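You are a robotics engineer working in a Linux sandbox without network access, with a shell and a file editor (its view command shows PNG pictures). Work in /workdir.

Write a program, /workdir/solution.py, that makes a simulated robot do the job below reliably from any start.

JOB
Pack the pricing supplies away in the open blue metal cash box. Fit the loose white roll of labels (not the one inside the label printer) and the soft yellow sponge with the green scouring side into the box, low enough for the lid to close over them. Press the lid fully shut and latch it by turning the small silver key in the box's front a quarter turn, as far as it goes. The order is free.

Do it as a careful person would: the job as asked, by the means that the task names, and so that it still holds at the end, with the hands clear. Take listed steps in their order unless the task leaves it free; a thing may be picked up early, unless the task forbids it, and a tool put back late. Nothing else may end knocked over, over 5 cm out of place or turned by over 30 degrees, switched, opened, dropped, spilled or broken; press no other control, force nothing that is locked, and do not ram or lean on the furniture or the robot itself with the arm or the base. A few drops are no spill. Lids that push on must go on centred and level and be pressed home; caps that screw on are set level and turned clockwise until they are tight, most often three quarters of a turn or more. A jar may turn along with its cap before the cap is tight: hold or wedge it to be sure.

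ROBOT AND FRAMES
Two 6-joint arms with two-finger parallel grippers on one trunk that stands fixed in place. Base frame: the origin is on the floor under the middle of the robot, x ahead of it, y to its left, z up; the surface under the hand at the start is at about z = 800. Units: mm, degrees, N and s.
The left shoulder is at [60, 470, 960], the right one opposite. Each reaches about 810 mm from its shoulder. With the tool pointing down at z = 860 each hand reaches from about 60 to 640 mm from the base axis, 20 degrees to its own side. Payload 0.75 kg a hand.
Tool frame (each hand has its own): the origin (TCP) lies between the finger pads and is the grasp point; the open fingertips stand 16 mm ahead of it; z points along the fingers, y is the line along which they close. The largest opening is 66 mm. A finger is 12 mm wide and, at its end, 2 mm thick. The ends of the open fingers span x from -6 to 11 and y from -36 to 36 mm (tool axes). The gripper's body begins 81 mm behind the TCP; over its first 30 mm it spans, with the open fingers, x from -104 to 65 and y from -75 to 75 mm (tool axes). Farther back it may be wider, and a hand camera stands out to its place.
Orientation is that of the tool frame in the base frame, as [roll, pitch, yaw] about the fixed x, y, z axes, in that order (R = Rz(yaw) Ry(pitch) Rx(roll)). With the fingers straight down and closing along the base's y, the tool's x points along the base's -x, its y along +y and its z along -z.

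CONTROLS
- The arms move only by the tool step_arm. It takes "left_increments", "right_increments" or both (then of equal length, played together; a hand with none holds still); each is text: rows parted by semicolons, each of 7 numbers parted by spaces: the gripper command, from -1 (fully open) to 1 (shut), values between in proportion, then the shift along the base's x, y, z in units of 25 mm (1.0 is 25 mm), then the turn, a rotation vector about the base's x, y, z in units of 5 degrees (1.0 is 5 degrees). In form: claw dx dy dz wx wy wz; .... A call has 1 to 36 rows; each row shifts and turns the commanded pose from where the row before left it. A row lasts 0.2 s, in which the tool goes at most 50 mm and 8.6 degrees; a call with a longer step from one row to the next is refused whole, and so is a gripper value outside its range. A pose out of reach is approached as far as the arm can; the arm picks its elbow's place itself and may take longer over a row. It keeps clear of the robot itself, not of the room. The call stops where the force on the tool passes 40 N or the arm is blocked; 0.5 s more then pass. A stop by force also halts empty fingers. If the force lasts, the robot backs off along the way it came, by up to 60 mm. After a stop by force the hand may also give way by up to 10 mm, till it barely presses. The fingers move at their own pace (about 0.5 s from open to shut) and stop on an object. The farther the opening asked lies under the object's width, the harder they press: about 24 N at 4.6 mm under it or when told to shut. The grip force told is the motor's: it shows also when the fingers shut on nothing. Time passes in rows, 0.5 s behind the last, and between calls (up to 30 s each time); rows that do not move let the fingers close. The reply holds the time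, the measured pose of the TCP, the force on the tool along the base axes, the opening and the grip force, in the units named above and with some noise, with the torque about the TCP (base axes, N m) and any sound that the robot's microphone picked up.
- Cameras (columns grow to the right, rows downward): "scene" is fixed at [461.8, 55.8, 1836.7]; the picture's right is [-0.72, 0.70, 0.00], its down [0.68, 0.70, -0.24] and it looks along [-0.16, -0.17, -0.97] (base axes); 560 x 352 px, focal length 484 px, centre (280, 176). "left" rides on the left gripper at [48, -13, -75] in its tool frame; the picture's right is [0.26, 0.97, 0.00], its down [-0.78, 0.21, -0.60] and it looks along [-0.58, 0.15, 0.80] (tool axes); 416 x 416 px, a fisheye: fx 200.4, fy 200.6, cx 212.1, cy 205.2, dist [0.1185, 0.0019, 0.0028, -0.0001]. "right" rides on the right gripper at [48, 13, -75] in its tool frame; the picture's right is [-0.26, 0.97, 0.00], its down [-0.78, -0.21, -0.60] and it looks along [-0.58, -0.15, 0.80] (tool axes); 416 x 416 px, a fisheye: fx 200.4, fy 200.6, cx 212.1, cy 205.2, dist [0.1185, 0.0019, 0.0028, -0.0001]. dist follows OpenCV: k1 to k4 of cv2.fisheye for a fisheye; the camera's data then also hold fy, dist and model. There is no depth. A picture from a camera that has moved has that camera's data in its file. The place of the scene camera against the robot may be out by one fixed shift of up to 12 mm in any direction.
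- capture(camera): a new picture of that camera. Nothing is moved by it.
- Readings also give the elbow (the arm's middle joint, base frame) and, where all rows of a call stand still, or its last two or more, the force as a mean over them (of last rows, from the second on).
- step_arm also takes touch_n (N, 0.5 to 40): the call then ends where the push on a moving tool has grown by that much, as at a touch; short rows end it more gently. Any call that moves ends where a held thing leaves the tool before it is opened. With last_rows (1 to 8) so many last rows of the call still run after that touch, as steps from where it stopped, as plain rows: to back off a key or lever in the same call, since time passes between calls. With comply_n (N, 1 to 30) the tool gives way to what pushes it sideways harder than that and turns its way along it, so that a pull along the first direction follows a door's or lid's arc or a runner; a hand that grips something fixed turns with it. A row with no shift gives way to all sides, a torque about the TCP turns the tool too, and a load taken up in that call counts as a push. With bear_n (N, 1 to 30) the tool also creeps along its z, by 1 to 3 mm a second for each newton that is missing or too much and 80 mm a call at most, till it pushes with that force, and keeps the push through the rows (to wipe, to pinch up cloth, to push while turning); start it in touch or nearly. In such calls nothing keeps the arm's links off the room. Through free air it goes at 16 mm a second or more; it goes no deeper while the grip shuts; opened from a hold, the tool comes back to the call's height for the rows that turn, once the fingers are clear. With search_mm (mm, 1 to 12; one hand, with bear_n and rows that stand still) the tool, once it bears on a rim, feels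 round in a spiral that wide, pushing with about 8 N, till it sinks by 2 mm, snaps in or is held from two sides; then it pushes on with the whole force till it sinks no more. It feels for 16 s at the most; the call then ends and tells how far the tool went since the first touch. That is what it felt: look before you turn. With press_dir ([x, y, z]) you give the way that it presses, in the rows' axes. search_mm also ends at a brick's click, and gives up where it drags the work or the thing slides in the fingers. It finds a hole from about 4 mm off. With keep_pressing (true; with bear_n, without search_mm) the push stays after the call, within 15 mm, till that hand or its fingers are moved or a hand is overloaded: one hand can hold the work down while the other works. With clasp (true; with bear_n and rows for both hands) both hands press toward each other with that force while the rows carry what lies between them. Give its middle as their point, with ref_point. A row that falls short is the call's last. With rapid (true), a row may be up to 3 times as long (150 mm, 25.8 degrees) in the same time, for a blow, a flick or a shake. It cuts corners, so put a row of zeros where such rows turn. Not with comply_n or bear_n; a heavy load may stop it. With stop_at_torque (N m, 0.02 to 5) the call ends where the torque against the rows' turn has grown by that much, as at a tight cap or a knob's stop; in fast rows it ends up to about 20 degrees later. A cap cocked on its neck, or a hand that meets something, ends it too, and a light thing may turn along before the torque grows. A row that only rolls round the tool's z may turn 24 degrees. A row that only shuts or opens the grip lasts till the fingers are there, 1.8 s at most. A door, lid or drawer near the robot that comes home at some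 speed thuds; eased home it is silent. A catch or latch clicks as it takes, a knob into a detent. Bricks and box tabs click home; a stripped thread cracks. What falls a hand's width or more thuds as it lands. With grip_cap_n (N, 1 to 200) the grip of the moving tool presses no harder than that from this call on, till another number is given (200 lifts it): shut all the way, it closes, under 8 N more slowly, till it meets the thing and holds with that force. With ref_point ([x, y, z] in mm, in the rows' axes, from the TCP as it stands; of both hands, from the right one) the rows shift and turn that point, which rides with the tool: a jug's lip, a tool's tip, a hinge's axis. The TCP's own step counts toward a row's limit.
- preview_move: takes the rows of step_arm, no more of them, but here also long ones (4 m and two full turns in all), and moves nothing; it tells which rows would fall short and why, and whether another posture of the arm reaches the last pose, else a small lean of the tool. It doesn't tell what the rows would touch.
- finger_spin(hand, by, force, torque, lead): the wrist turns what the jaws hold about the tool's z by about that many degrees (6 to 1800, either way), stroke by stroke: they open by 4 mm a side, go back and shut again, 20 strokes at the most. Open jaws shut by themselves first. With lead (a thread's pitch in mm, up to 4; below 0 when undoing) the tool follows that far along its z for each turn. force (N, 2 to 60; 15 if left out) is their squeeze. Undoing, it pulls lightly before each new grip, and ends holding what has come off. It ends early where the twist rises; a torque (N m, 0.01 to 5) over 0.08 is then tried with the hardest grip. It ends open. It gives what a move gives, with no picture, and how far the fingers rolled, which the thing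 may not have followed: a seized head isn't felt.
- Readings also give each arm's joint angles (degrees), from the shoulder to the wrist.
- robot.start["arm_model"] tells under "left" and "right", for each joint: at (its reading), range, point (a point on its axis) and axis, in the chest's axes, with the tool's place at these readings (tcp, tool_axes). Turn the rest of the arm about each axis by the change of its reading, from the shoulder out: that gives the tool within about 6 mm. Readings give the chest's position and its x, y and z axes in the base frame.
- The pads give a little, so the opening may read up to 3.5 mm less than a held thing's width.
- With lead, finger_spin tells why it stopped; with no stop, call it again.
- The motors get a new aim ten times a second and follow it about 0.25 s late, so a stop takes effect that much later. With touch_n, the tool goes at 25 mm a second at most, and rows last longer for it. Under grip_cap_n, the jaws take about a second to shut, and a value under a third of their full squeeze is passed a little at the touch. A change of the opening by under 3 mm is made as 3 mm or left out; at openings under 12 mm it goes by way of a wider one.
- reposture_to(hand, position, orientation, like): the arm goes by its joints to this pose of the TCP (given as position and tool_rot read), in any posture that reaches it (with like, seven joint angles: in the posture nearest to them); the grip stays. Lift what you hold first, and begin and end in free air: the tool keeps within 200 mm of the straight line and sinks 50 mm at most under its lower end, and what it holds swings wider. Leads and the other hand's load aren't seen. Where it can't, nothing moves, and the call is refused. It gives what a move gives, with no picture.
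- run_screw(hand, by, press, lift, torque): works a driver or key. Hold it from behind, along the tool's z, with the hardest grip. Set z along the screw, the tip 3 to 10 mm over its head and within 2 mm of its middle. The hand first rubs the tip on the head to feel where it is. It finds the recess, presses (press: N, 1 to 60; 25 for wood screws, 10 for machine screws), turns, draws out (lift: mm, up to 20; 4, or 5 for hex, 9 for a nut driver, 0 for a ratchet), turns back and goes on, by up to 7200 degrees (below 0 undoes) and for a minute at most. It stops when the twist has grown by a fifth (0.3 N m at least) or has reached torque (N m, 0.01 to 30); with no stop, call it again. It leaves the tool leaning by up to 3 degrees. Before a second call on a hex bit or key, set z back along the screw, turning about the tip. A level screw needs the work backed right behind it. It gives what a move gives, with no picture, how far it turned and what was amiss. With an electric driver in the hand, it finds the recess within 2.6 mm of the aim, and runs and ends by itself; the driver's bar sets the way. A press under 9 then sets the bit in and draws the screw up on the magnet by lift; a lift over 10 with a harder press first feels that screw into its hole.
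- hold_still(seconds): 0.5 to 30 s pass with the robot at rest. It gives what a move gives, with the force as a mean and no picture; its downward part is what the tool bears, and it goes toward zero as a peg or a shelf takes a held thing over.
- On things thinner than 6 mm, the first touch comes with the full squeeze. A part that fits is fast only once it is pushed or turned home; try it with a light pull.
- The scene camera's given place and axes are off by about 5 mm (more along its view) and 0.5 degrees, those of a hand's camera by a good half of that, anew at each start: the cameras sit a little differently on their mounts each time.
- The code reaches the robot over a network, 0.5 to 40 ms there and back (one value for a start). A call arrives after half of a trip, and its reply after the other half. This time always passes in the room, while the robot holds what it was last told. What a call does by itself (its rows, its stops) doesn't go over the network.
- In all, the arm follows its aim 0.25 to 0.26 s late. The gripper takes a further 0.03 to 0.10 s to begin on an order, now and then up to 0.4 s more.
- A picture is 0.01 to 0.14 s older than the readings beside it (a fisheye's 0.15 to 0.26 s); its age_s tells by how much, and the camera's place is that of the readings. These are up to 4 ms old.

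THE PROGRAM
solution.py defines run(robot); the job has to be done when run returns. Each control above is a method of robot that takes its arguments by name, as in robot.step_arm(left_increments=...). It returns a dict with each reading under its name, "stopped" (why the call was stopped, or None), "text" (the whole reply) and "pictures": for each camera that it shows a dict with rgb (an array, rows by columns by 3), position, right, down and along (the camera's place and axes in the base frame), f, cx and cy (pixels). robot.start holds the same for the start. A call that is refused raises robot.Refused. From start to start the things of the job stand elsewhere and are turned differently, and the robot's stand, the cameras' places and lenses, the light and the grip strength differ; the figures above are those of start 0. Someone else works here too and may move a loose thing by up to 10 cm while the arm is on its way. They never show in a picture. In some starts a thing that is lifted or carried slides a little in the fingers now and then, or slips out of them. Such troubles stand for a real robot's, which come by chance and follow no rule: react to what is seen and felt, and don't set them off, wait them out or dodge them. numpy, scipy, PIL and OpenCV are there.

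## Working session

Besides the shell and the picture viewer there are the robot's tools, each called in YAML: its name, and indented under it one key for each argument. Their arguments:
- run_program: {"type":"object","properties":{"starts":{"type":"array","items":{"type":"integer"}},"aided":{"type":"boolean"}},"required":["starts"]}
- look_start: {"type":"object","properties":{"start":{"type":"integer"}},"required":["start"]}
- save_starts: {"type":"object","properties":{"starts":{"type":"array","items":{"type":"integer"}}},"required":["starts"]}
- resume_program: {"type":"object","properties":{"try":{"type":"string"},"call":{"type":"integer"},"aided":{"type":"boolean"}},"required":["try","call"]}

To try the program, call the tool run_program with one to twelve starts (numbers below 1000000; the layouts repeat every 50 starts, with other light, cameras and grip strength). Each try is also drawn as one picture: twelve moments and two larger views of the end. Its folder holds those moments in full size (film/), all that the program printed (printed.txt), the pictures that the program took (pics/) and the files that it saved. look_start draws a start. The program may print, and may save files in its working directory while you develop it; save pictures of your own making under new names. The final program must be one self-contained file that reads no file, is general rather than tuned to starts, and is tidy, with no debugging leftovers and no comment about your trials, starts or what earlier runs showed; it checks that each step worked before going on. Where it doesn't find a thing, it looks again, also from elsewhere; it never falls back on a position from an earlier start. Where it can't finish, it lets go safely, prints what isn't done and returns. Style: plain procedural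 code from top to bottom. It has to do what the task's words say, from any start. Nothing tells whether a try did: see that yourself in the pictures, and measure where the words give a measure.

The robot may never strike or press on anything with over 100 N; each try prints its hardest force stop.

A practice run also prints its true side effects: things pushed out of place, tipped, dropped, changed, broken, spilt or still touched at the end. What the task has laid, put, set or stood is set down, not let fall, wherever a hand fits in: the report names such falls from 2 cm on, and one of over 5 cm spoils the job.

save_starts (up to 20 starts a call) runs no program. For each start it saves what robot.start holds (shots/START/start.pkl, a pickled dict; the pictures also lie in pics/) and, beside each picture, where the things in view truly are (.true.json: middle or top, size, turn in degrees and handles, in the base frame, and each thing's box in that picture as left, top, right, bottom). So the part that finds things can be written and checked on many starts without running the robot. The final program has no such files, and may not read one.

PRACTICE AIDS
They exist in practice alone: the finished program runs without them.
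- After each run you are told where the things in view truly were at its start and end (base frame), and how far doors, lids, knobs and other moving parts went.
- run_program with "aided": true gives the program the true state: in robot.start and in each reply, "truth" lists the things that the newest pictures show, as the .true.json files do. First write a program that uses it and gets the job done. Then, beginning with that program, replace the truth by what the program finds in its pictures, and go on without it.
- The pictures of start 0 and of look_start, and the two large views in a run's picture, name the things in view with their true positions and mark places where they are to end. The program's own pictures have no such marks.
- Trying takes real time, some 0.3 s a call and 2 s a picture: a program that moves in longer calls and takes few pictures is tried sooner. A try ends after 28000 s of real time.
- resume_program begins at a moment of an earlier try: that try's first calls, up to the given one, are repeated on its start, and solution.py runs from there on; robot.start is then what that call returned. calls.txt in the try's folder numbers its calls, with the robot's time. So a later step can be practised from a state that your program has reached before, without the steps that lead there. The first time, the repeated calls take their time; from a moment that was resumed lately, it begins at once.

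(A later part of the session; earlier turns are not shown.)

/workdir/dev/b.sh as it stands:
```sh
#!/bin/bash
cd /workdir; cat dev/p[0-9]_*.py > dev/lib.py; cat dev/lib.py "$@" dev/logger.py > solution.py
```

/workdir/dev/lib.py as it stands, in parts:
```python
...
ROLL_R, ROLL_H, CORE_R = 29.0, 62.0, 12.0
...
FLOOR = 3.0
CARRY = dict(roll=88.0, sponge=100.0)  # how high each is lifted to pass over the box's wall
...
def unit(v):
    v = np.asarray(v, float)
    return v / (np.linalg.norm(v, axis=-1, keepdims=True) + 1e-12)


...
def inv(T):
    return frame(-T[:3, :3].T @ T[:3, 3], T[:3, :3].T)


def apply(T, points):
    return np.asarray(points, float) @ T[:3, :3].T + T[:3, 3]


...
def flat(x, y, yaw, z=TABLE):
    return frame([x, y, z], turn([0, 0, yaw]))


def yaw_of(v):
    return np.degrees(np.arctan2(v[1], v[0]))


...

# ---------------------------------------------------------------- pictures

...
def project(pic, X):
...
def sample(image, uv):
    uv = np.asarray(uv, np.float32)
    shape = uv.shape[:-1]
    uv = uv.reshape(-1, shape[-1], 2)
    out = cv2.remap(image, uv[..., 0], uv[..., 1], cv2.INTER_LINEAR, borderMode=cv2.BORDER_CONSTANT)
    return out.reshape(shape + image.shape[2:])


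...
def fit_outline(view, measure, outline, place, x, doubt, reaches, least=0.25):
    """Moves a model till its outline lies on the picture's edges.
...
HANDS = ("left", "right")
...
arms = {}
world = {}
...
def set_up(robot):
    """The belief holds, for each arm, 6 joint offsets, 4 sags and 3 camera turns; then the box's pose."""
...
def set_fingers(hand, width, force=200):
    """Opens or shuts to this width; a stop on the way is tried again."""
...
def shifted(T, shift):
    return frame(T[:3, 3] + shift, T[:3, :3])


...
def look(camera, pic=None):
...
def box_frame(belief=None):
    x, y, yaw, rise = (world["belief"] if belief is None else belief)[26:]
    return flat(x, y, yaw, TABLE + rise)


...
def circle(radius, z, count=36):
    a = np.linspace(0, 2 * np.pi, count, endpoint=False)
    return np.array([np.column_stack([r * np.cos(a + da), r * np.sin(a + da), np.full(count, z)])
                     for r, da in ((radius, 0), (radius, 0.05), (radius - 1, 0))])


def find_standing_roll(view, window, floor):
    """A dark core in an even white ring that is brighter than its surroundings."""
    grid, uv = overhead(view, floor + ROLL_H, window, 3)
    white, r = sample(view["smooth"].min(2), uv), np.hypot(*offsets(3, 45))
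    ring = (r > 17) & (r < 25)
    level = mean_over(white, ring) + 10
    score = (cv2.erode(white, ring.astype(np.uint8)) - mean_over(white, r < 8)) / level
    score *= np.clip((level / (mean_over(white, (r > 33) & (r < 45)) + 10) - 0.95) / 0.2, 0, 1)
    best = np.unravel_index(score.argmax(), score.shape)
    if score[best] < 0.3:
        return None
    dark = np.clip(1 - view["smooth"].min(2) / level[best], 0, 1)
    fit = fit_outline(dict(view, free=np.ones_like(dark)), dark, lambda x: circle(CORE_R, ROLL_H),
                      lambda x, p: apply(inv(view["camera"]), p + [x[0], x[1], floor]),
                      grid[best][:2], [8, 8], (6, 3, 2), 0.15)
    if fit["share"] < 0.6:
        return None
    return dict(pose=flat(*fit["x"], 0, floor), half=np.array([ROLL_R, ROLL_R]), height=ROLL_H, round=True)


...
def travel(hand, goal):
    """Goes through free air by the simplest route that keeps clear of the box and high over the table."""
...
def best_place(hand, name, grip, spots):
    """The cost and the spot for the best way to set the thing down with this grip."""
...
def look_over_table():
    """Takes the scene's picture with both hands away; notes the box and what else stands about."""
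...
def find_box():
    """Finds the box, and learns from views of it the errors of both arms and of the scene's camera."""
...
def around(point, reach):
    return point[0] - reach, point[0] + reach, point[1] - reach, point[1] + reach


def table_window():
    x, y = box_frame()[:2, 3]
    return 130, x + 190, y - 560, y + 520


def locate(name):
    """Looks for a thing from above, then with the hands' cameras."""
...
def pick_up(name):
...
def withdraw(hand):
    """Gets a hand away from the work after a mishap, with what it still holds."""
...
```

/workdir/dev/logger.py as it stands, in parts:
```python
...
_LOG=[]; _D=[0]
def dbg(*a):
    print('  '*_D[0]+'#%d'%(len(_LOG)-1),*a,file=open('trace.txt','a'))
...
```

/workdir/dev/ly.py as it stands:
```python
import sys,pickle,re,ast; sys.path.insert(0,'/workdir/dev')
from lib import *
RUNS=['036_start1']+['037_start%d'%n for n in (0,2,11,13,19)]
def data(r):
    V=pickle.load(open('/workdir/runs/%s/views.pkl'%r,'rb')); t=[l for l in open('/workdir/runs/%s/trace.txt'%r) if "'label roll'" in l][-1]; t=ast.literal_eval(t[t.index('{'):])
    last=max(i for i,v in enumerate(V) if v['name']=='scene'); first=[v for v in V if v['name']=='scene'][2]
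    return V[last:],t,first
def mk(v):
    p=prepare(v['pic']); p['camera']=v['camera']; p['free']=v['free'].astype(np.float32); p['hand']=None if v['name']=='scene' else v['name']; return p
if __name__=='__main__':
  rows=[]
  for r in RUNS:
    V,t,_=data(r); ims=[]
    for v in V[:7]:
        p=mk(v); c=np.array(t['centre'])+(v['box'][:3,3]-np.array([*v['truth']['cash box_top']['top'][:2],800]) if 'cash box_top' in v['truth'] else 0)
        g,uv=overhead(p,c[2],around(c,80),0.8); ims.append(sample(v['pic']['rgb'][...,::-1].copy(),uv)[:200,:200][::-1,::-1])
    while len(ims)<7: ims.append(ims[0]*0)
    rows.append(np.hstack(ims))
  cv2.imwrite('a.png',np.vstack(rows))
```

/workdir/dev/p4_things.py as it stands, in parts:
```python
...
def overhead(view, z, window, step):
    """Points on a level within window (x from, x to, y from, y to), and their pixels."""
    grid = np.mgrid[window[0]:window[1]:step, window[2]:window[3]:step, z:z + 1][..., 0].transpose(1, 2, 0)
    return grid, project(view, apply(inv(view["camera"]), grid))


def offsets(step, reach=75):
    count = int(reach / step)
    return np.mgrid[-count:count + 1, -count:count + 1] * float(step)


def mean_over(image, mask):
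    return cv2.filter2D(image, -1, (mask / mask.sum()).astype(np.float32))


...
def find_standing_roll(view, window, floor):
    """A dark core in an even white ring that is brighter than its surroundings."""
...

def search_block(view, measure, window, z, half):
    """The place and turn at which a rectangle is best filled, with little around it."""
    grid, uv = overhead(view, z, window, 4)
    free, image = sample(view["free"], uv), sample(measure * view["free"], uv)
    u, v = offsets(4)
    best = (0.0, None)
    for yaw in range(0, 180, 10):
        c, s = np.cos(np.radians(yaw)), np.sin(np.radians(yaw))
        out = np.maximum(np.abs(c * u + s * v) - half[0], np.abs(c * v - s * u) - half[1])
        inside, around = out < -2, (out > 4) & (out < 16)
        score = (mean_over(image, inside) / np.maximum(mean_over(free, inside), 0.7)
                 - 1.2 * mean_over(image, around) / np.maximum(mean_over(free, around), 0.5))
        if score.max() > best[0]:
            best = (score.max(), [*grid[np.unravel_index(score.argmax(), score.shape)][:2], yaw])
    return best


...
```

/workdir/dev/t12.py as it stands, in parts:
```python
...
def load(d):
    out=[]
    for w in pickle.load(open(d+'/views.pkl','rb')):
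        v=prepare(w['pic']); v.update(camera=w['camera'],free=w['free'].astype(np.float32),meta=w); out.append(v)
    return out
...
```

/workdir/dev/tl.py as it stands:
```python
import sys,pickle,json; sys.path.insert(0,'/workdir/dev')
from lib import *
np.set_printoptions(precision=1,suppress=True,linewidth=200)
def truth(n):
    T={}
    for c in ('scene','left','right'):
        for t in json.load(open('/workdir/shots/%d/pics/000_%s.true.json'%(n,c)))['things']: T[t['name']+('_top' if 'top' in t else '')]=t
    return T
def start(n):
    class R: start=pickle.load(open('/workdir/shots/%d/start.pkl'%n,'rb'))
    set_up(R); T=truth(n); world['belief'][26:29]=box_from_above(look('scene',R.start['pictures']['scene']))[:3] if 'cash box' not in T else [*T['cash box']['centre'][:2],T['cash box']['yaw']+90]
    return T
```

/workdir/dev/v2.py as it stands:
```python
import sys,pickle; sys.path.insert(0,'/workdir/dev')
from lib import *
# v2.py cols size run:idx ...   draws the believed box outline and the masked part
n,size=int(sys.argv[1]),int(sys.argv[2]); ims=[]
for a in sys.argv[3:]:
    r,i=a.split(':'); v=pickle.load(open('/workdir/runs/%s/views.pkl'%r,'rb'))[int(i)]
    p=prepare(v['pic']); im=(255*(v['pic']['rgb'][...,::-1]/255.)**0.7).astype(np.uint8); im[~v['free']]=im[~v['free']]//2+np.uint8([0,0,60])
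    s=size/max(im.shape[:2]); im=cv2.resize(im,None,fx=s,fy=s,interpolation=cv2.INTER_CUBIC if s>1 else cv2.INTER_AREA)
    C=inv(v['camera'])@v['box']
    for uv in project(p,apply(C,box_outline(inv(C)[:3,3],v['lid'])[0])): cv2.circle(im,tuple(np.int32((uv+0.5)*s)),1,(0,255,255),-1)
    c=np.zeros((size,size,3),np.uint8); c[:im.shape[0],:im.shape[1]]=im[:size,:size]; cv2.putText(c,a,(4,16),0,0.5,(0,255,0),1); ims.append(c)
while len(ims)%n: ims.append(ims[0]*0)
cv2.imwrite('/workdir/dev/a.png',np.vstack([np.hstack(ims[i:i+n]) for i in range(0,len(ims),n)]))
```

View /workdir/dev/a.png

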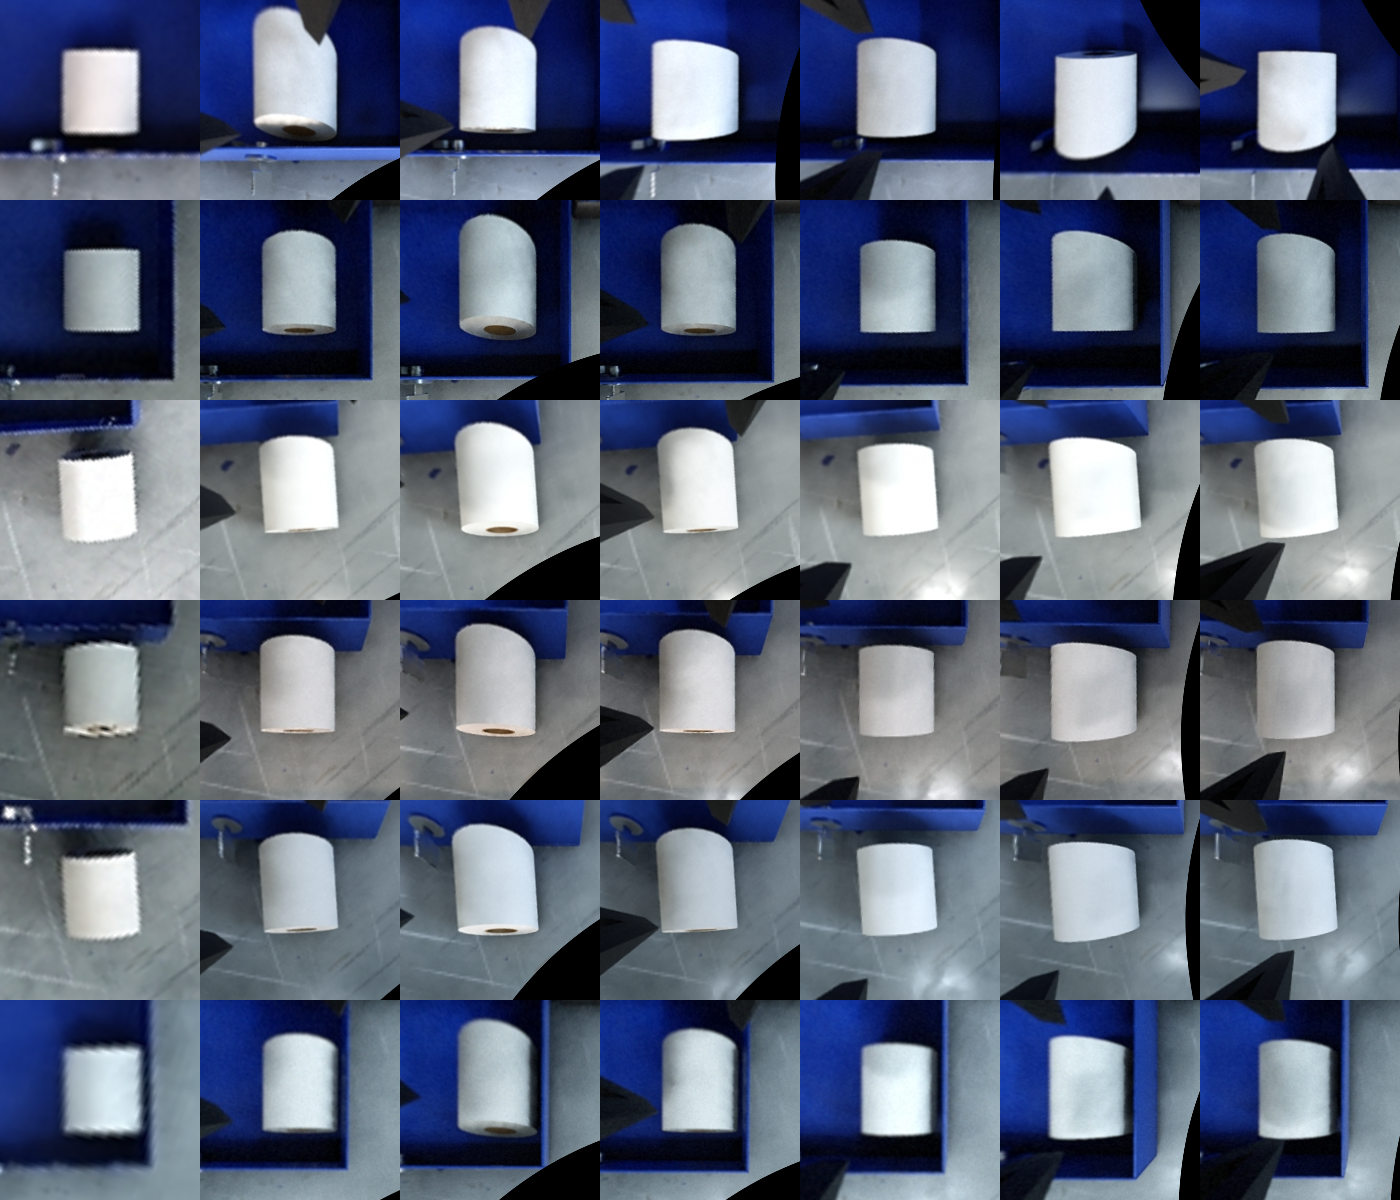

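```bash
cd /workdir/dev; python - <<'E'
s=open('p4_things.py').read()
a=s.index('def search_block')
s=s[:a]+'''def lying_outline(eye):
    """Outline of a roll that lies along x, seen from eye."""
    def at(x, a):
        return np.column_stack(np.broadcast_arrays(x, ROLL_R * np.cos(a), ROLL_R * (1 + np.sin(a))))

    toward, spread = np.arctan2(eye[2] - ROLL_R, eye[1]), np.arccos(ROLL_R / np.hypot(eye[2] - ROLL_R, eye[1]))
    a, x, parts = np.linspace(-np.pi, np.pi, 36), np.linspace(3 - ROLL_H / 2, ROLL_H / 2 - 3, 14), []
    for s in (1, -1):
        rim, edge = toward + a[(np.abs(a) < spread) != (s * eye[0] > ROLL_H / 2)], toward + s * spread
        parts += [[at(s * ROLL_H / 2, rim), at(s * ROLL_H / 2, rim + 0.05)], [at(x, edge), at(x + 1, edge)]]
    points, ahead = np.concatenate(parts, 1)
    return np.array([points, ahead, points + unit([0, 0, ROLL_R] - points)])


def find_lying_roll(view, window, floor):
    """An even pale patch that has the outline of a roll on its side."""
    pale = 2.5 * np.log(view["smooth"].min(2) + 20)
    grid, uv = overhead(view, floor + ROLL_R + 5, window, 3)
    image, r = sample(pale, uv), np.hypot(*offsets(3, 60))
    score = cv2.erode(image, (r < 20).astype(np.uint8)) - mean_over(image, (r > 42) & (r < 54))
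    score[sample(view["free"], uv) < 1] = 0
    best = dict(share=0.75, x=None)
    for _ in range(4):
        peak = grid[np.unravel_index(score.argmax(), score.shape)]
        score[np.linalg.norm(grid - peak, axis=2) < 45] = 0
        for yaw in range(0, 180, 30):
            fit = fit_outline(view, pale, lambda x: lying_outline(apply(inv(flat(*x, floor)), view["camera"][:3, 3])),
                              lambda x, p: apply(inv(view["camera"]) @ flat(*x, floor), p), [*peak[:2], yaw],
                              [10, 10, 20], (16, 10, 6, 3, 2) if view["hand"] else (5, 3, 2, 2), 0.15)
            if fit["share"] > best["share"]:
                best = fit
    if best["x"] is None:
        return None
    return dict(pose=flat(*best["x"], floor), half=np.array([ROLL_H / 2, ROLL_R]), height=2 * ROLL_R, round=False, share=best["share"])


'''+s[a:]
open('p4_things.py','w').write(s)
E
./b.sh; cat > t24.py <<'E'
from ly import *
import time
for r in RUNS:
    V,t,first=data(r); o=r+' truth %s y%.0f:'%(t['centre'][:2],(t['yaw']+90)%180)
    for v in [first]+V:
        p=mk(v); x,y=v['box'][:2,3]; w=(130,x+190,y-560,y+520) if v['name']=='scene' else around(t['centre'],90)
        f=find_lying_roll(p,w,v['box'][2,3]+1); s=find_standing_roll(p,w,v['box'][2,3]+1)
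        o+=' |'+('S' if s else '')+('%.0f,%.0f y%.0f s%.2f'%(*(f['pose'][:2,3]-t['centre'][:2]),yaw_of(f['pose'][:3,0])%180,f['share']) if f else '-')
    print(o)
E
time python t24.py
```

```text
036_start1 truth [436.0, -35.0] y0: |S- |6,-2 y180 s0.89 |7,-1 y0 s1.00 |6,-1 y180 s0.98 |5,-1 y180 s1.00 |6,-1 y180 s1.00 |- |4,-1 y180 s1.00
037_start0 truth [456.0, -121.0] y0: |S- |11,-5 y179 s1.00 |11,-2 y0 s1.00 |- |11,-2 y0 s0.95 |10,-1 y0 s1.00 |- |10,-1 y0 s0.98 |9,-1 y0 s1.00 |10,1 y0 s0.77 |9,-1 y0 s0.93
037_start2 truth [358.0, -191.0] y4: |S- |- |-0,3 y4 s0.91 |- |- |- |-1,2 y4 s1.00 |- |-0,3 y4 s1.00 |-1,3 y4 s0.80 |-0,3 y4 s1.00
037_start11 truth [342.0, -71.0] y0: |S- |S5,-5 y1 s1.00 |- |- |- |- |- |- |- |- |-
037_start13 truth [331.0, -59.0] y4: |S- |- |2,1 y4 s1.00 |- |2,1 y4 s0.95 |3,1 y4 s1.00 |2,0 y4 s1.00 |- |2,2 y4 s1.00 |- |2,1 y4 s1.00
037_start19 truth [447.0, -88.0] y0: |S- |-1,-1 y1 s1.00 |-0,1 y180 s1.00 |-1,2 y180 s0.84 |-0,0 y180 s0.95 |-1,1 y180 s0.95 |- |- |-2,2 y180 s0.93 |- |-
real	0m11.634s
user	0m11.734s
sys	0m0.084s
```

```bash
cd /workdir/dev; cat > t25.py <<'E'
from ly import *
import lib
np.set_printoptions(precision=1,suppress=True,linewidth=200)
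ims=[]
for r,i in [('036_start1',5),('037_start0',2),('037_start2',0),('037_start2',2),('037_start2',3),('037_start11',0),('037_start11',1),('037_start11',2),('037_start13',0),('037_start13',2),('037_start19',5),('037_start19',9)]:
    V,t,first=data(r); v=V[i]; p=mk(v); x,y=v['box'][:2,3]; w=(130,x+190,y-560,y+520) if v['name']=='scene' else around(t['centre'],90)
    fits=[]; fo=fit_outline
    def spy(*a,**k):
        f=fo(*a,**k); fits.append((f,a[4])); return f
    lib.fit_outline=spy; fl=v['box'][2,3]+1
    find_lying_roll(p,w,fl); lib.fit_outline=fo
    s=find_standing_roll(p,w,fl)
    f,g=max(fits,key=lambda f:f[0]['share']); print(r,i,t['centre'],'best',f['share'],f['count'],f['x'],'peaks',[np.array(x[1][:2]) for x in fits[::6]], s and s['pose'][:2,3])
    c=project(p,apply(inv(p['camera']),t['centre'])); h=40 if v['name']=='scene' else 100; k=140/h
    M=np.array([[k,0,140-k*c[0]],[0,k,140-k*c[1]]]); im=cv2.warpAffine(v['pic']['rgb'][...,::-1].copy(),M,(280,280),flags=cv2.INTER_CUBIC)
    T=flat(*f['x'],fl)
    for uv in project(p,apply(inv(p['camera'])@T,lying_outline(apply(inv(T),p['camera'][:3,3]))[0])): cv2.circle(im,tuple(np.int32(M@[*uv,1])),1,(0,0,255),-1)
    for uv in f.get('edges',[]): cv2.circle(im,tuple(np.int32(M@[*uv,1])),1,(0,255,0),-1)
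    ims.append(im)
cv2.imwrite('a.png',np.vstack([np.hstack(ims[i:i+4]) for i in (0,4,8)]))
E
python t25.py
```

```text
036_start1 5 [436.0, -35.0, 833.0] best 0.546875 35 [436.3 -35.5  -0.4] peaks [array([430., -32.]), array([346., -89.]), array([346.,  37.]), array([445., -89.])] None
037_start0 2 [456.0, -121.0, 833.0] best 0.6206896551724138 18 [366.3 -85.3   1. ] peaks [array([ 438., -211.]), array([ 486., -127.]), array([366., -82.]), array([ 483., -211.])] None
037_start2 0 [358.0, -191.0, 829.0] best 0.0 0 [ 391.  -572.3    0. ] peaks [array([ 391. , -572.3]), array([ 475. , -440.3]), array([ 448. , -482.3]), array([ 421. , -524.3])] None
037_start2 2 [358.0, -191.0, 829.0] best 0.5 32 [ 366.2 -187.2    4.1] peaks [array([ 334., -245.]), array([ 304., -188.]), array([ 376., -191.]), array([ 361., -281.])] None
037_start2 3 [358.0, -191.0, 829.0] best 0.43333333333333335 26 [ 377.8 -186.2    3.9] peaks [array([ 310., -239.]), array([ 328., -281.]), array([ 373., -194.]), array([ 289., -197.])] None
037_start11 0 [342.0, -71.0, 829.0] best 1.0 53 [347.1 -76.    1.4] peaks [array([361. , -83.5]), array([ 511. , -155.5]), array([ 451. , -155.5]), array([208. , 477.5])] [ 208.9 -562.3]
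037_start11 1 [342.0, -71.0, 829.0] best 0.5348837209302325 23 [346.3  14.7  90.6] peaks [array([366., -80.]), array([ 297., -161.]), array([ 429., -161.]), array([348.,  16.])] None
037_start11 2 [342.0, -71.0, 829.0] best 0.375 24 [365.8 -74.2   0.3] peaks [array([291., -86.]), array([ 327., -131.]), array([369., -80.]), array([ 363., -161.])] None
037_start13 0 [331.0, -59.0, 829.0] best 0.0 0 [526.  415.7   0. ] peaks [array([526. , 415.7]), array([586. , 331.7]), array([556. , 373.7]), array([496. , 457.7])] None
037_start13 2 [331.0, -59.0, 829.0] best 0.4375 28 [351.2 -57.2   3.9] peaks [array([ 319., -116.]), array([280., -71.]), array([352., -65.]), array([ 352., -149.])] None
037_start19 5 [447.0, -88.0, 833.0] best 0.5454545454545454 18 [ 419.5 -144.1   -0.3] peaks [array([ 357., -130.]), array([447., -76.]), array([357., -67.]), array([ 420., -139.])] None
037_start19 9 [447.0, -88.0, 833.0] best 0.5333333333333333 32 [445.  -81.2   0.1] peaks [array([438., -79.]), array([ 480., -142.]), array([ 444., -169.]), array([ 375., -151.])] None
```

View /workdir/dev/a.png

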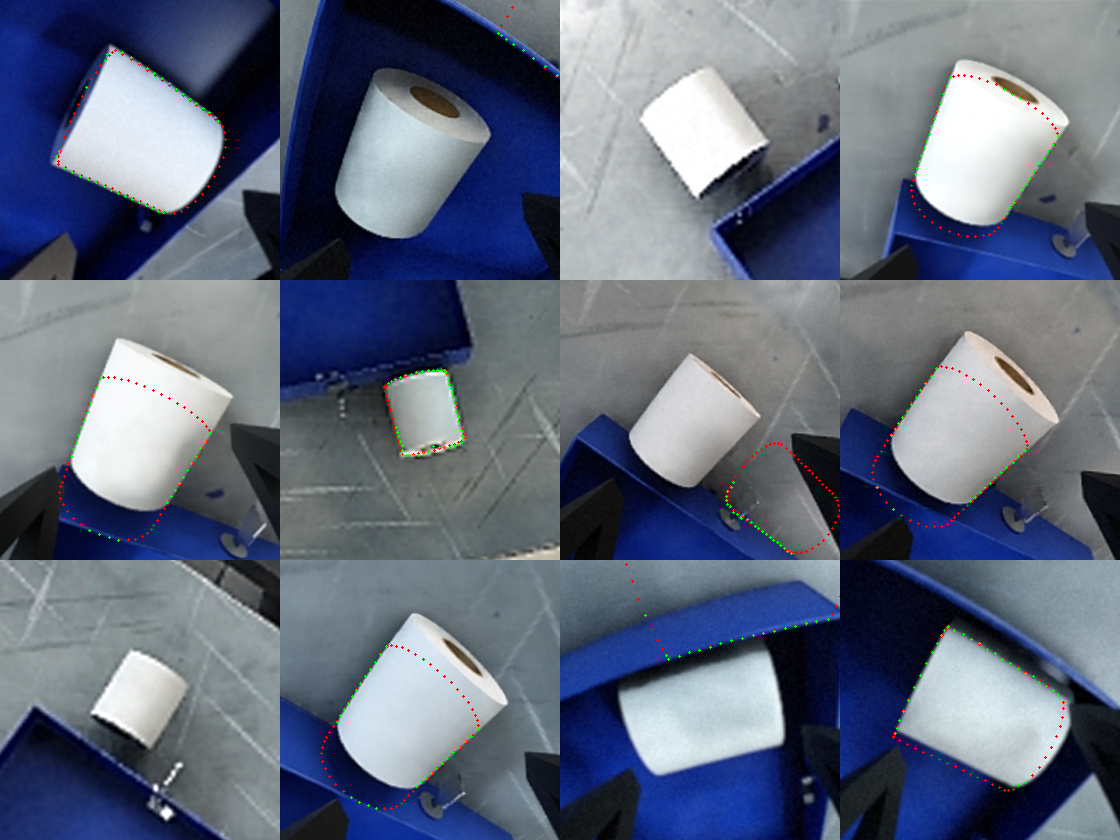

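```bash
cd /workdir/dev; python - <<'E'
s=open('p4_things.py').read()
a=s.index('def find_lying_roll'); b=s.index('def search_block')
s=s[:a]+'''def find_lying_roll(view, window, floor):
    """An even patch, paler than all around it, that has the outline of a roll on its side."""
    pale = np.log(view["smooth"].min(2) + 20)
    grid, uv = overhead(view, floor + ROLL_R + 5, window, 3)
    image, r = sample(pale, uv), np.hypot(*offsets(3, 60))
    level = mean_over(image, r < 16)
    score = mean_over(np.clip(cv2.erode(image, (r < 18).astype(np.uint8))
                              - cv2.dilate(level, ((r > 56) & (r < 60)).astype(np.uint8)), -0.5, 0.2), r < 12)
    best = dict(share=0.7, x=None)
    for _ in range(5):
        peak = np.unravel_index(score.argmax(), score.shape)
        score[np.linalg.norm(grid - grid[peak], axis=2) < 30] = -1
        measure = np.clip((pale - level[peak] + 0.4) / 0.35, 0, 1)
        for yaw in range(0, 180, 30):
            fit = fit_outline(view, measure, lambda x: lying_outline(apply(inv(flat(*x, floor)), view["camera"][:3, 3])),
                              lambda x, p: apply(inv(view["camera"]) @ flat(*x, floor), p), [*grid[peak][:2], yaw],
                              [12, 12, 20], (30, 30, 16, 8, 4, 2) if view["hand"] else (8, 8, 4, 2, 2), 0.15)
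            if fit["share"] > best["share"] and fit["count"] > 30:
                best = fit
    if best["x"] is None:
        return None
    return dict(pose=flat(*best["x"], floor), half=np.array([ROLL_H / 2, ROLL_R]), height=2 * ROLL_R, round=False, share=best["share"])


'''+s[b:]
open('p4_things.py','w').write(s)
E
./b.sh; time python t24.py; python - <<'E'
from ly import *
V,t,first=data('037_start11'); p=mk(V[0]); g,uv=overhead(p,863,around([209,-562],150),0.6); cv2.imwrite('a.png',sample(V[0]['pic']['rgb'][...,::-1].copy(),uv)[::-1,::-1])
E
```

```text
036_start1 truth [436.0, -35.0] y0: |S- |6,-2 y180 s0.84 |- |7,-1 y180 s0.75 |5,-1 y180 s0.93 |6,-1 y180 s1.00 |3,-0 y179 s0.72 |4,-1 y180 s1.00
037_start0 truth [456.0, -121.0] y0: |S- |11,-5 y0 s0.84 |- |- |- |10,-1 y180 s0.85 |- |- |9,-0 y0 s0.88 |- |-
037_start2 truth [358.0, -191.0] y4: |S- |-3,5 y3 s0.88 |-0,3 y4 s0.78 |-0,3 y4 s0.81 |- |-0,4 y4 s1.00 |-1,2 y4 s1.00 |-1,3 y4 s0.90 |-0,3 y4 s1.00 |- |-0,3 y4 s1.00
037_start11 truth [342.0, -71.0] y0: |S- |S5,-5 y1 s1.00 |3,-3 y0 s0.77 |2,-3 y0 s0.94 |- |3,-2 y0 s1.00 |2,-3 y0 s1.00 |3,-3 y0 s0.95 |3,-2 y0 s0.93 |- |3,-3 y0 s0.83
037_start13 truth [331.0, -59.0] y4: |S- |0,-1 y3 s1.00 |2,1 y4 s0.89 |1,0 y4 s1.00 |2,1 y4 s0.74 |3,1 y4 s1.00 |2,0 y4 s1.00 |2,1 y4 s0.98 |2,2 y4 s0.98 |- |2,1 y4 s0.98
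037_start19 truth [447.0, -88.0] y0: |S- |-1,-1 y179 s0.94 |- |- |- |- |- |- |- |- |-
real	0m19.779s
user	0m19.490s
sys	0m0.106s
```

View /workdir/dev/a.png

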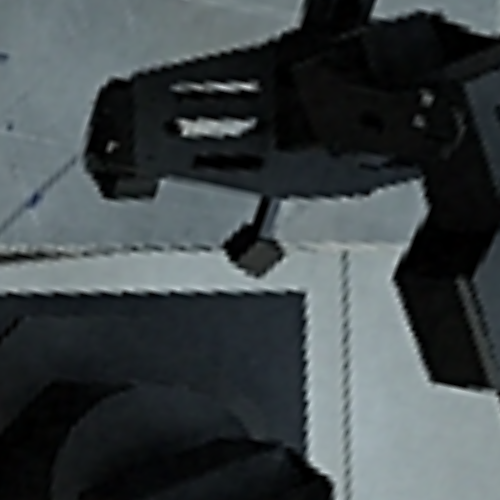

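```bash
cd /workdir/dev; for m in "np.arctan(2.5 * (pale - level[peak]) + 0.5)" "np.arctan(1.5 * (pale - level[peak]) + 0.5) * 1.5" "2.5 * pale"; do python - "$m" <<'E'
import sys,re
s=open('p4_things.py').read()
s=re.sub(r"        measure = np.clip\(\(pale.*|        measure = np.arctan.*|        measure = 2.5.*","        measure = "+sys.argv[1],s)
open('p4_things.py','w').write(s)
E
./b.sh; echo "$m"; python t24.py | cut -d: -f2; done
```

```text
np.arctan(2.5 * (pale - level[peak]) + 0.5)
 |S- |6,-2 y0 s0.89 |- |6,-1 y180 s0.83 |5,-1 y180 s1.00 |6,-1 y180 s1.00 |3,-1 y180 s0.73 |4,-1 y180 s1.00
 |S- |11,-5 y180 s1.00 |11,-2 y0 s1.00 |11,-2 y0 s1.00 |11,-2 y0 s0.95 |10,-1 y0 s1.00 |- |10,-1 y0 s0.95 |9,-1 y0 s1.00 |10,1 y0 s0.80 |9,-1 y0 s0.95
 |S- |-3,5 y3 s0.88 |-0,3 y4 s0.91 |-1,3 y4 s1.00 |-1,3 y4 s0.97 |-0,4 y4 s1.00 |-1,2 y4 s1.00 |-1,3 y4 s1.00 |-0,3 y4 s1.00 |- |-0,3 y4 s1.00
 |S- |S5,-5 y1 s1.00 |3,-3 y0 s0.98 |2,-3 y0 s1.00 |2,-3 y0 s0.98 |3,-2 y0 s1.00 |2,-3 y0 s1.00 |3,-3 y0 s0.95 |3,-2 y0 s1.00 |- |3,-3 y0 s0.98
 |S- |0,-0 y3 s1.00 |2,1 y4 s1.00 |1,0 y4 s1.00 |2,1 y4 s0.90 |3,1 y4 s1.00 |2,0 y4 s1.00 |2,1 y4 s0.98 |2,2 y4 s1.00 |- |2,1 y4 s0.98
 |S- |-1,-1 y0 s0.98 |2,2 y179 s0.88 |- |- |- |- |- |-2,2 y180 s0.73 |- |-
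np.arctan(1.5 * (pale - level[peak]) + 0.5) * 1.5
 |S- |6,-2 y180 s0.89 |- |6,-1 y180 s0.97 |5,-1 y180 s1.00 |6,-1 y180 s1.00 |4,-1 y180 s0.84 |4,-1 y180 s1.00
 |S- |11,-5 y180 s1.00 |11,-2 y0 s1.00 |11,-2 y0 s1.00 |11,-2 y0 s0.95 |10,-1 y0 s1.00 |- |10,-1 y0 s0.98 |9,-1 y0 s1.00 |10,1 y0 s0.80 |9,-1 y0 s0.95
 |S- |-3,5 y3 s0.88 |-0,3 y4 s0.91 |-1,3 y4 s1.00 |-1,3 y4 s0.97 |-0,4 y4 s1.00 |-1,2 y4 s1.00 |-1,3 y4 s1.00 |-0,3 y4 s1.00 |- |-0,3 y4 s1.00
 |S- |S5,-5 y1 s1.00 |3,-3 y0 s0.98 |2,-3 y0 s1.00 |2,-3 y0 s0.98 |3,-2 y0 s1.00 |2,-3 y0 s1.00 |3,-3 y0 s0.95 |3,-2 y0 s1.00 |- |3,-3 y0 s0.98
 |S- |0,-0 y3 s1.00 |2,1 y4 s1.00 |1,0 y4 s1.00 |2,1 y4 s0.97 |3,1 y4 s1.00 |2,0 y4 s1.00 |2,1 y4 s0.98 |2,2 y4 s1.00 |3,1 y4 s0.72 |2,1 y4 s1.00
 |S- |-1,-1 y0 s0.98 |2,2 y179 s0.88 |- |- |- |- |- |-2,2 y180 s0.83 |- |-
2.5 * pale
 |S- |6,-2 y180 s0.91 |7,-1 y0 s1.00 |6,-1 y180 s0.98 |5,-1 y180 s1.00 |6,-1 y180 s1.00 |4,-1 y180 s0.91 |4,-1 y180 s1.00
 |S- |11,-5 y180 s0.98 |11,-2 y0 s1.00 |11,-2 y0 s1.00 |11,-2 y0 s0.95 |10,-1 y0 s1.00 |- |10,-1 y0 s1.00 |9,-1 y0 s1.00 |10,1 y0 s0.80 |9,-1 y0 s0.95
 |S- |-3,5 y3 s0.88 |-0,3 y4 s0.91 |-1,3 y4 s1.00 |-1,3 y4 s0.97 |-0,4 y4 s1.00 |-1,2 y4 s1.00 |-1,3 y4 s1.00 |-0,3 y4 s1.00 |- |-0,3 y4 s1.00
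 |S296,-380 y93 s0.70 |S5,-5 y1 s1.00 |3,-3 y0 s0.98 |2,-3 y0 s1.00 |2,-3 y0 s1.00 |3,-2 y0 s1.00 |2,-3 y0 s1.00 |3,-3 y0 s0.95 |3,-2 y0 s1.00 |- |3,-2 y0 s1.00
 |S- |0,-0 y3 s1.00 |2,1 y4 s1.00 |1,1 y4 s1.00 |2,1 y4 s0.97 |3,1 y4 s1.00 |2,0 y4 s1.00 |2,1 y4 s0.98 |2,2 y4 s1.00 |3,1 y4 s0.80 |2,1 y4 s1.00
 |S114,-247 y50 s0.72 |-1,-1 y0 s0.98 |-0,1 y180 s1.00 |-1,2 y180 s0.84 |-0,0 y0 s0.97 |-1,1 y180 s0.97 |- |- |-2,2 y180 s0.93 |- |-2,2 y180 s0.72
```

```bash
cd /workdir/dev; sed -i 's/best = dict(share=0.7, x=None)/best = dict(share=0.78, x=None)/' p4_things.py; ./b.sh; cat > t26.py <<'E'
from ly import *
import lib,glob,inspect
src=inspect.getsource(lib.find_standing_roll).replace('round=True)','round=True,score=score[best],share=fit["share"])'); exec(src,lib.__dict__)
import tl
sc=[]
for n in range(30):
    T=tl.start(n); S=lib.world['robot'].start; v=look('scene',S['pictures']['scene']); f=lib.find_standing_roll(v,table_window(),801)
    t=[t for t in tl.json.load(open('/workdir/shots/%d/pics/000_scene.true.json'%n))['things'] if t['name']=='label roll' and t['centre'][0]<690]
    sc.append('%d:%s'%(n,'%.2f/%.2f%s'%(f['score'],f['share'],'' if t and np.linalg.norm(f['pose'][:2,3]-t[0]['centre'][:2])<25 else 'FALSE') if f else '-%d'%len(t)))
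print(' '.join(sc))
V,t,first=data('037_start11'); x,y=V[0]['box'][:2,3]; f=lib.find_standing_roll(mk(V[0]),(130,x+190,y-560,y+520),802); print('false',f['score'],f['share'])
for d in sorted(glob.glob('/workdir/runs/035*'))+sorted(glob.glob('/workdir/runs/031*')):
    o=[]
    for v in pickle.load(open(d+'/views.pkl','rb')):
        if v['lid']>0 and v['n']>20:
            x,y=v['box'][:2,3]; f=lib.find_standing_roll(mk(v),(130,x+190,y-560,y+520),802)
            if f: o.append('%s%.0f%s'%(v['name'][0],100*f['score'],'' if np.linalg.norm(f['pose'][:2,3]-v['truth']['label roll']['centre'][:2])<25 else '?(%.0f,%.0f)'%tuple(f['pose'][:2,3])))
    print(d[-11:],' '.join(o))
E
python t26.py
```

```text
0:0.85/1.00 1:0.93/1.00 2:0.94/1.00 3:0.92/1.00 4:0.88/1.00 5:-1 6:0.89/1.00 7:0.86/1.00 8:0.86/1.00 9:0.93/1.00 10:0.91/1.00 11:0.88/1.00 12:0.91/1.00 13:0.89/1.00 14:0.90/1.00 15:0.92/1.00 16:0.90/1.00 17:0.86/1.00 18:0.91/1.00 19:0.77/1.00 20:0.92/1.00 21:0.90/1.00 22:0.94/1.00 23:0.89/1.00 24:0.85/1.00FALSE 25:0.92/1.00 26:0.87/1.00 27:0.91/1.00 28:0.86/1.00 29:0.85/1.00
false 0.5848045 0.8055555555555556
/035_start0 r82 r85 s92 s92 l50?(429,-254) s92 r86?(426,-281) r79 r73 r80 l72
035_start16 s90 s91 s91 r84 r81 r79 r90 s90 l82 l83 l72 l84 l73 l81
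/035_start2 s94 s94 s94 s95 s95 r90 r89 r78 r89 l74 l52
035_start22 s94 s93 s93 r90 r85 r71 r91 s92 l86 l89 l71 l83 l77 l55
035_start26 s92 s91 s91 r93 r87 r88 r78 l68
035_start28 r84 s91 s91 s91 r92 r91 r84 r76 l56
/035_start4 s88 s88 s88 s88 s88 s88 r92 r87 r78 r85 l63 l77
/035_start7 r87 s92 s92 s92 l85 l74 l69 l86 l75 l83
/031_start1 r62 r88 s94 s94 r92 r88 r82 r67 r89 s93 l64 l50 l38 l63 l70 l79
031_start10 s93 s93 r91 r86 r80 r65 r82 s92 l90 l91 l71 l80
031_start12 r47 s91 s93 r90 r85 r74 r45 r80 s91 l82 l70 l78
031_start13 r46 s89 s90 r93 r87 r81 r65 r86 s89 l90 l82 l82
031_start14 s92 s92 r90 r86 r74 r42 r78 s90 l82 l87
031_start15 s91 s91 r87 r86 r81 r46 r83 s90 l89 l80 l86
/031_start3 s93 s93 r88 r83 r68 r45 r81 s92 l51 l91 l89 l79 l78
/031_start6 s87 s87 r93 r88 r79 r63 r82 s91 l37 l87 l70
/031_start8 s85 s86 r87 r86 r78 r63 r83 s86 l32?(655,127) l90 l74 l80
/031_start9 s93 s93 r87 r82 r69 r57 r78 s93 l90 l78 l75
```

```bash
cd /workdir/dev; python - <<'E'
from tl import *
import lib
for n in (24,5):
    T=start(n); S=lib.world['robot'].start; v=look('scene',S['pictures']['scene']); f=find_standing_roll(v,table_window(),801); print(f and f['pose'][:3,3])
    for c in ('scene','left','right'): print([t['centre'] for t in json.load(open('/workdir/shots/%d/pics/000_%s.true.json'%(n,c)))['things'] if t['name']=='label roll'])
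E
cat > e17.py <<'E'
def tr_sp():
    for n,k,r in _LOG[::-1]:
        for t in r.get('truth',[]) or []:
            if t['name']=='sponge': return t
def run(robot):
    set_up(robot)
    for hand in HANDS: look(hand, robot.start["pictures"][hand])
    find_box(); name='sponge'
    rng=np.random.default_rng(int(robot.start['left_position'][0]*10))
    for rep in range(5):
        try:
            locate(name); pick_up(name)
        except Trouble as e:
            dbg('RES fail',e); 
            for h in HANDS: withdraw(h)
            try: locate(name); pick_up(name)
            except Trouble as e: dbg('RES fail again',e); return
        hand=next(filter(holds,HANDS)); load=arms[hand]['load']
        where=[(-85+rng.uniform(-25,25),rng.uniform(20,110)),(rng.uniform(-80,30),125+rng.uniform(-25,25))][rng.integers(2)]
        spot=best_place(hand,name,load['grip'],[(flat(*where,yaw,FLOOR+40),rng.uniform(0,8)) for yaw in range(-150,151,15)])[1]
        spot[2,3]=FLOOR
        travel(hand,shifted(box_frame()@spot@load['held'],CARRY[name]*Z))
        arms[hand]['load']=None
        set_fingers(hand,66); robot.hold_still(seconds=1.0); look(hand); look_over_table(); t=tr_sp()
        dbg('RES',np.round(where),'view',len(_VIEWS)-1,'rel',np.array(t['centre'])-box_frame()[:3,3],'tilt',t.get('tilt'),'z',np.sort(np.array(t['corners'])[:,2])[[0,-1]])
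E
./b.sh dev/e17.py
```

```text
[ 381.  -205.4  801. ]
[[405.0, -194.0, 831.0]]
[[405.0, -194.0, 831.0]]
[[405.0, -194.0, 831.0]]
None
[[265.0, -284.0, 831.0]]
[[265.0, -284.0, 831.0]]
[[265.0, -284.0, 831.0]]
```

run_program:
  starts: [5]
  aided: true

```text
start 5: the program ran to its end; ended at 124 s after 72 calls; force stops 0; side effects: sponge tipped; picture: runs/038_start5/film.png
truly, at the start (base frame, mm): label roll middle [265.0, -284.0, 831.0], turned 159.0 degrees; cash box top [478.0, 0.0, 803.0], turned -90.0 degrees; sponge middle [423.0, 337.0, 816.0]; cash box lid middle [601.0, 0.0, 933.0], turned to 105.0 degrees (shut 0.0, open 105.0); cash box key middle [381.0, 4.0, 826.0], turned to -0.0 degrees (shut 0.0, open 90.0); cash box middle [471.0, 0.0, 828.0], turned -90.0 degrees; stock card middle [540.0, 220.0, 800.0], turned -90.0 degrees; rubber stamp middle [530.0, -280.0, 839.0], turned -90.0 degrees
truly, at the end (base frame, mm): label roll middle [265.0, -284.0, 831.0], turned 159.0 degrees; cash box top [478.0, 0.0, 803.0], turned -90.0 degrees; sponge middle [428.0, 89.0, 851.0]; cash box lid middle [601.0, 0.0, 933.0], turned to 105.0 degrees (shut 0.0, open 105.0); cash box key middle [381.0, 4.0, 826.0], turned to -0.0 degrees (shut 0.0, open 90.0); spray bottle trigger middle [512.0, 614.0, 1025.0], turned to -0.0 degrees (shut 0.0, open 20.0); spray bottle middle [525.0, 580.0, 935.0], turned -70.0 degrees; measuring jug middle [530.0, -660.0, 872.0], turned 10.0 degrees; stock card middle [540.0, 220.0, 800.0], turned -90.0 degrees; rubber stamp middle [530.0, -280.0, 839.0], turned -90.0 degrees
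truly, parts that move: cash box lid turns from 0 (shut) to 105 (open) degrees: 105 at the start, 105 to 105 on the way, 105 at the end; cash box key turns from 0 (shut) to 90 (open) degrees: -0 at the start, -0 to -0 on the way, -0 at the end; spray bottle trigger turns from 0 (shut) to 20 (open) degrees: -0 at the start, -0 to -0 on the way, -0 at the end; print key slides from 0 (shut) to 3 (open) mm: -0 at the start, -0 to -0 on the way, -0 at the end; clear key slides from 0 (shut) to 3 (open) mm: -0 at the start, -0 to -0 on the way, -0 at the end; label station lid turns from 0 (shut) to 105 (open) degrees: -0 at the start, -0 to -0 on the way, -0 at the end
```

```bash
cd /workdir/dev; grep -E "RES|TROUBLE|find_thing" ../runs/038_start5/trace.txt | cut -c1-200 | tail -22; python v2.py 4 400 038_start5:19 038_start5:20 038_start5:22 038_start5:23
```

```text
    #34 < find_thing (sponge, left:17) = [421.9 342.4 802.7 y-1] h31 | R(265,-284,831) S(423,337,816) B(471,0,828) L105.0 K-0.0
#44 RES [-84.  72.] view 19 rel [-49.3  86.9  49.3] tilt None z [817. 885.]
  #45 < find_thing (roll, scene:20) = [266.6 -283.8 802.7 y0] h62 | R(265,-284,831) S(428,90,851) B(471,0,828) L105.0 K-0.0
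  #45 < find_thing (sponge, scene:20) = None | R(265,-284,831) S(428,90,851) B(471,0,828) L105.0 K-0.0
  #47 < find_thing (sponge, left:21) = None | R(265,-284,831) S(428,90,851) B(471,0,828) L105.0 K-0.0
  #49 < find_thing (sponge, left:22) = [489.2 34.9 802.7 y132] h31 | R(265,-284,831) S(428,90,851) B(471,0,828) L105.0 K-0.0
    #53 < find_thing (sponge, left:23) = None | R(265,-284,831) S(428,89,851) B(471,0,828) L105.0 K-0.0
    #53 TROUBLE the sponge is not where it was
  #53 TROUBLE the sponge is not where it was
#53 RES fail the sponge is not where it was
  #55 < find_thing (roll, scene:24) = [266.7 -283.8 802.7 y0] h62 | R(265,-284,831) S(428,89,851) B(471,0,828) L105.0 K-0.0
  #55 < find_thing (sponge, scene:24) = None | R(265,-284,831) S(428,89,851) B(471,0,828) L105.0 K-0.0
  #57 < find_thing (sponge, left:25) = None | R(265,-284,831) S(428,89,851) B(471,0,828) L105.0 K-0.0
  #59 < find_thing (sponge, left:26) = None | R(265,-284,831) S(428,89,851) B(471,0,828) L105.0 K-0.0
  #61 < find_thing (sponge, left:27) = None | R(265,-284,831) S(428,89,851) B(471,0,828) L105.0 K-0.0
  #63 < find_thing (sponge, left:28) = None | R(265,-284,831) S(428,89,851) B(471,0,828) L105.0 K-0.0
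  #66 < find_thing (sponge, right:29) = None | R(265,-284,831) S(428,89,851) B(471,0,828) L105.0 K-0.0
  #68 < find_thing (sponge, right:30) = None | R(265,-284,831) S(428,89,851) B(471,0,828) L105.0 K-0.0
  #70 < find_thing (sponge, right:31) = None | R(265,-284,831) S(428,89,851) B(471,0,828) L105.0 K-0.0
  #72 < find_thing (sponge, right:32) = None | R(265,-284,831) S(428,89,851) B(471,0,828) L105.0 K-0.0
  #72 TROUBLE the sponge is nowhere to be seen
#72 RES fail again the sponge is nowhere to be seen
```

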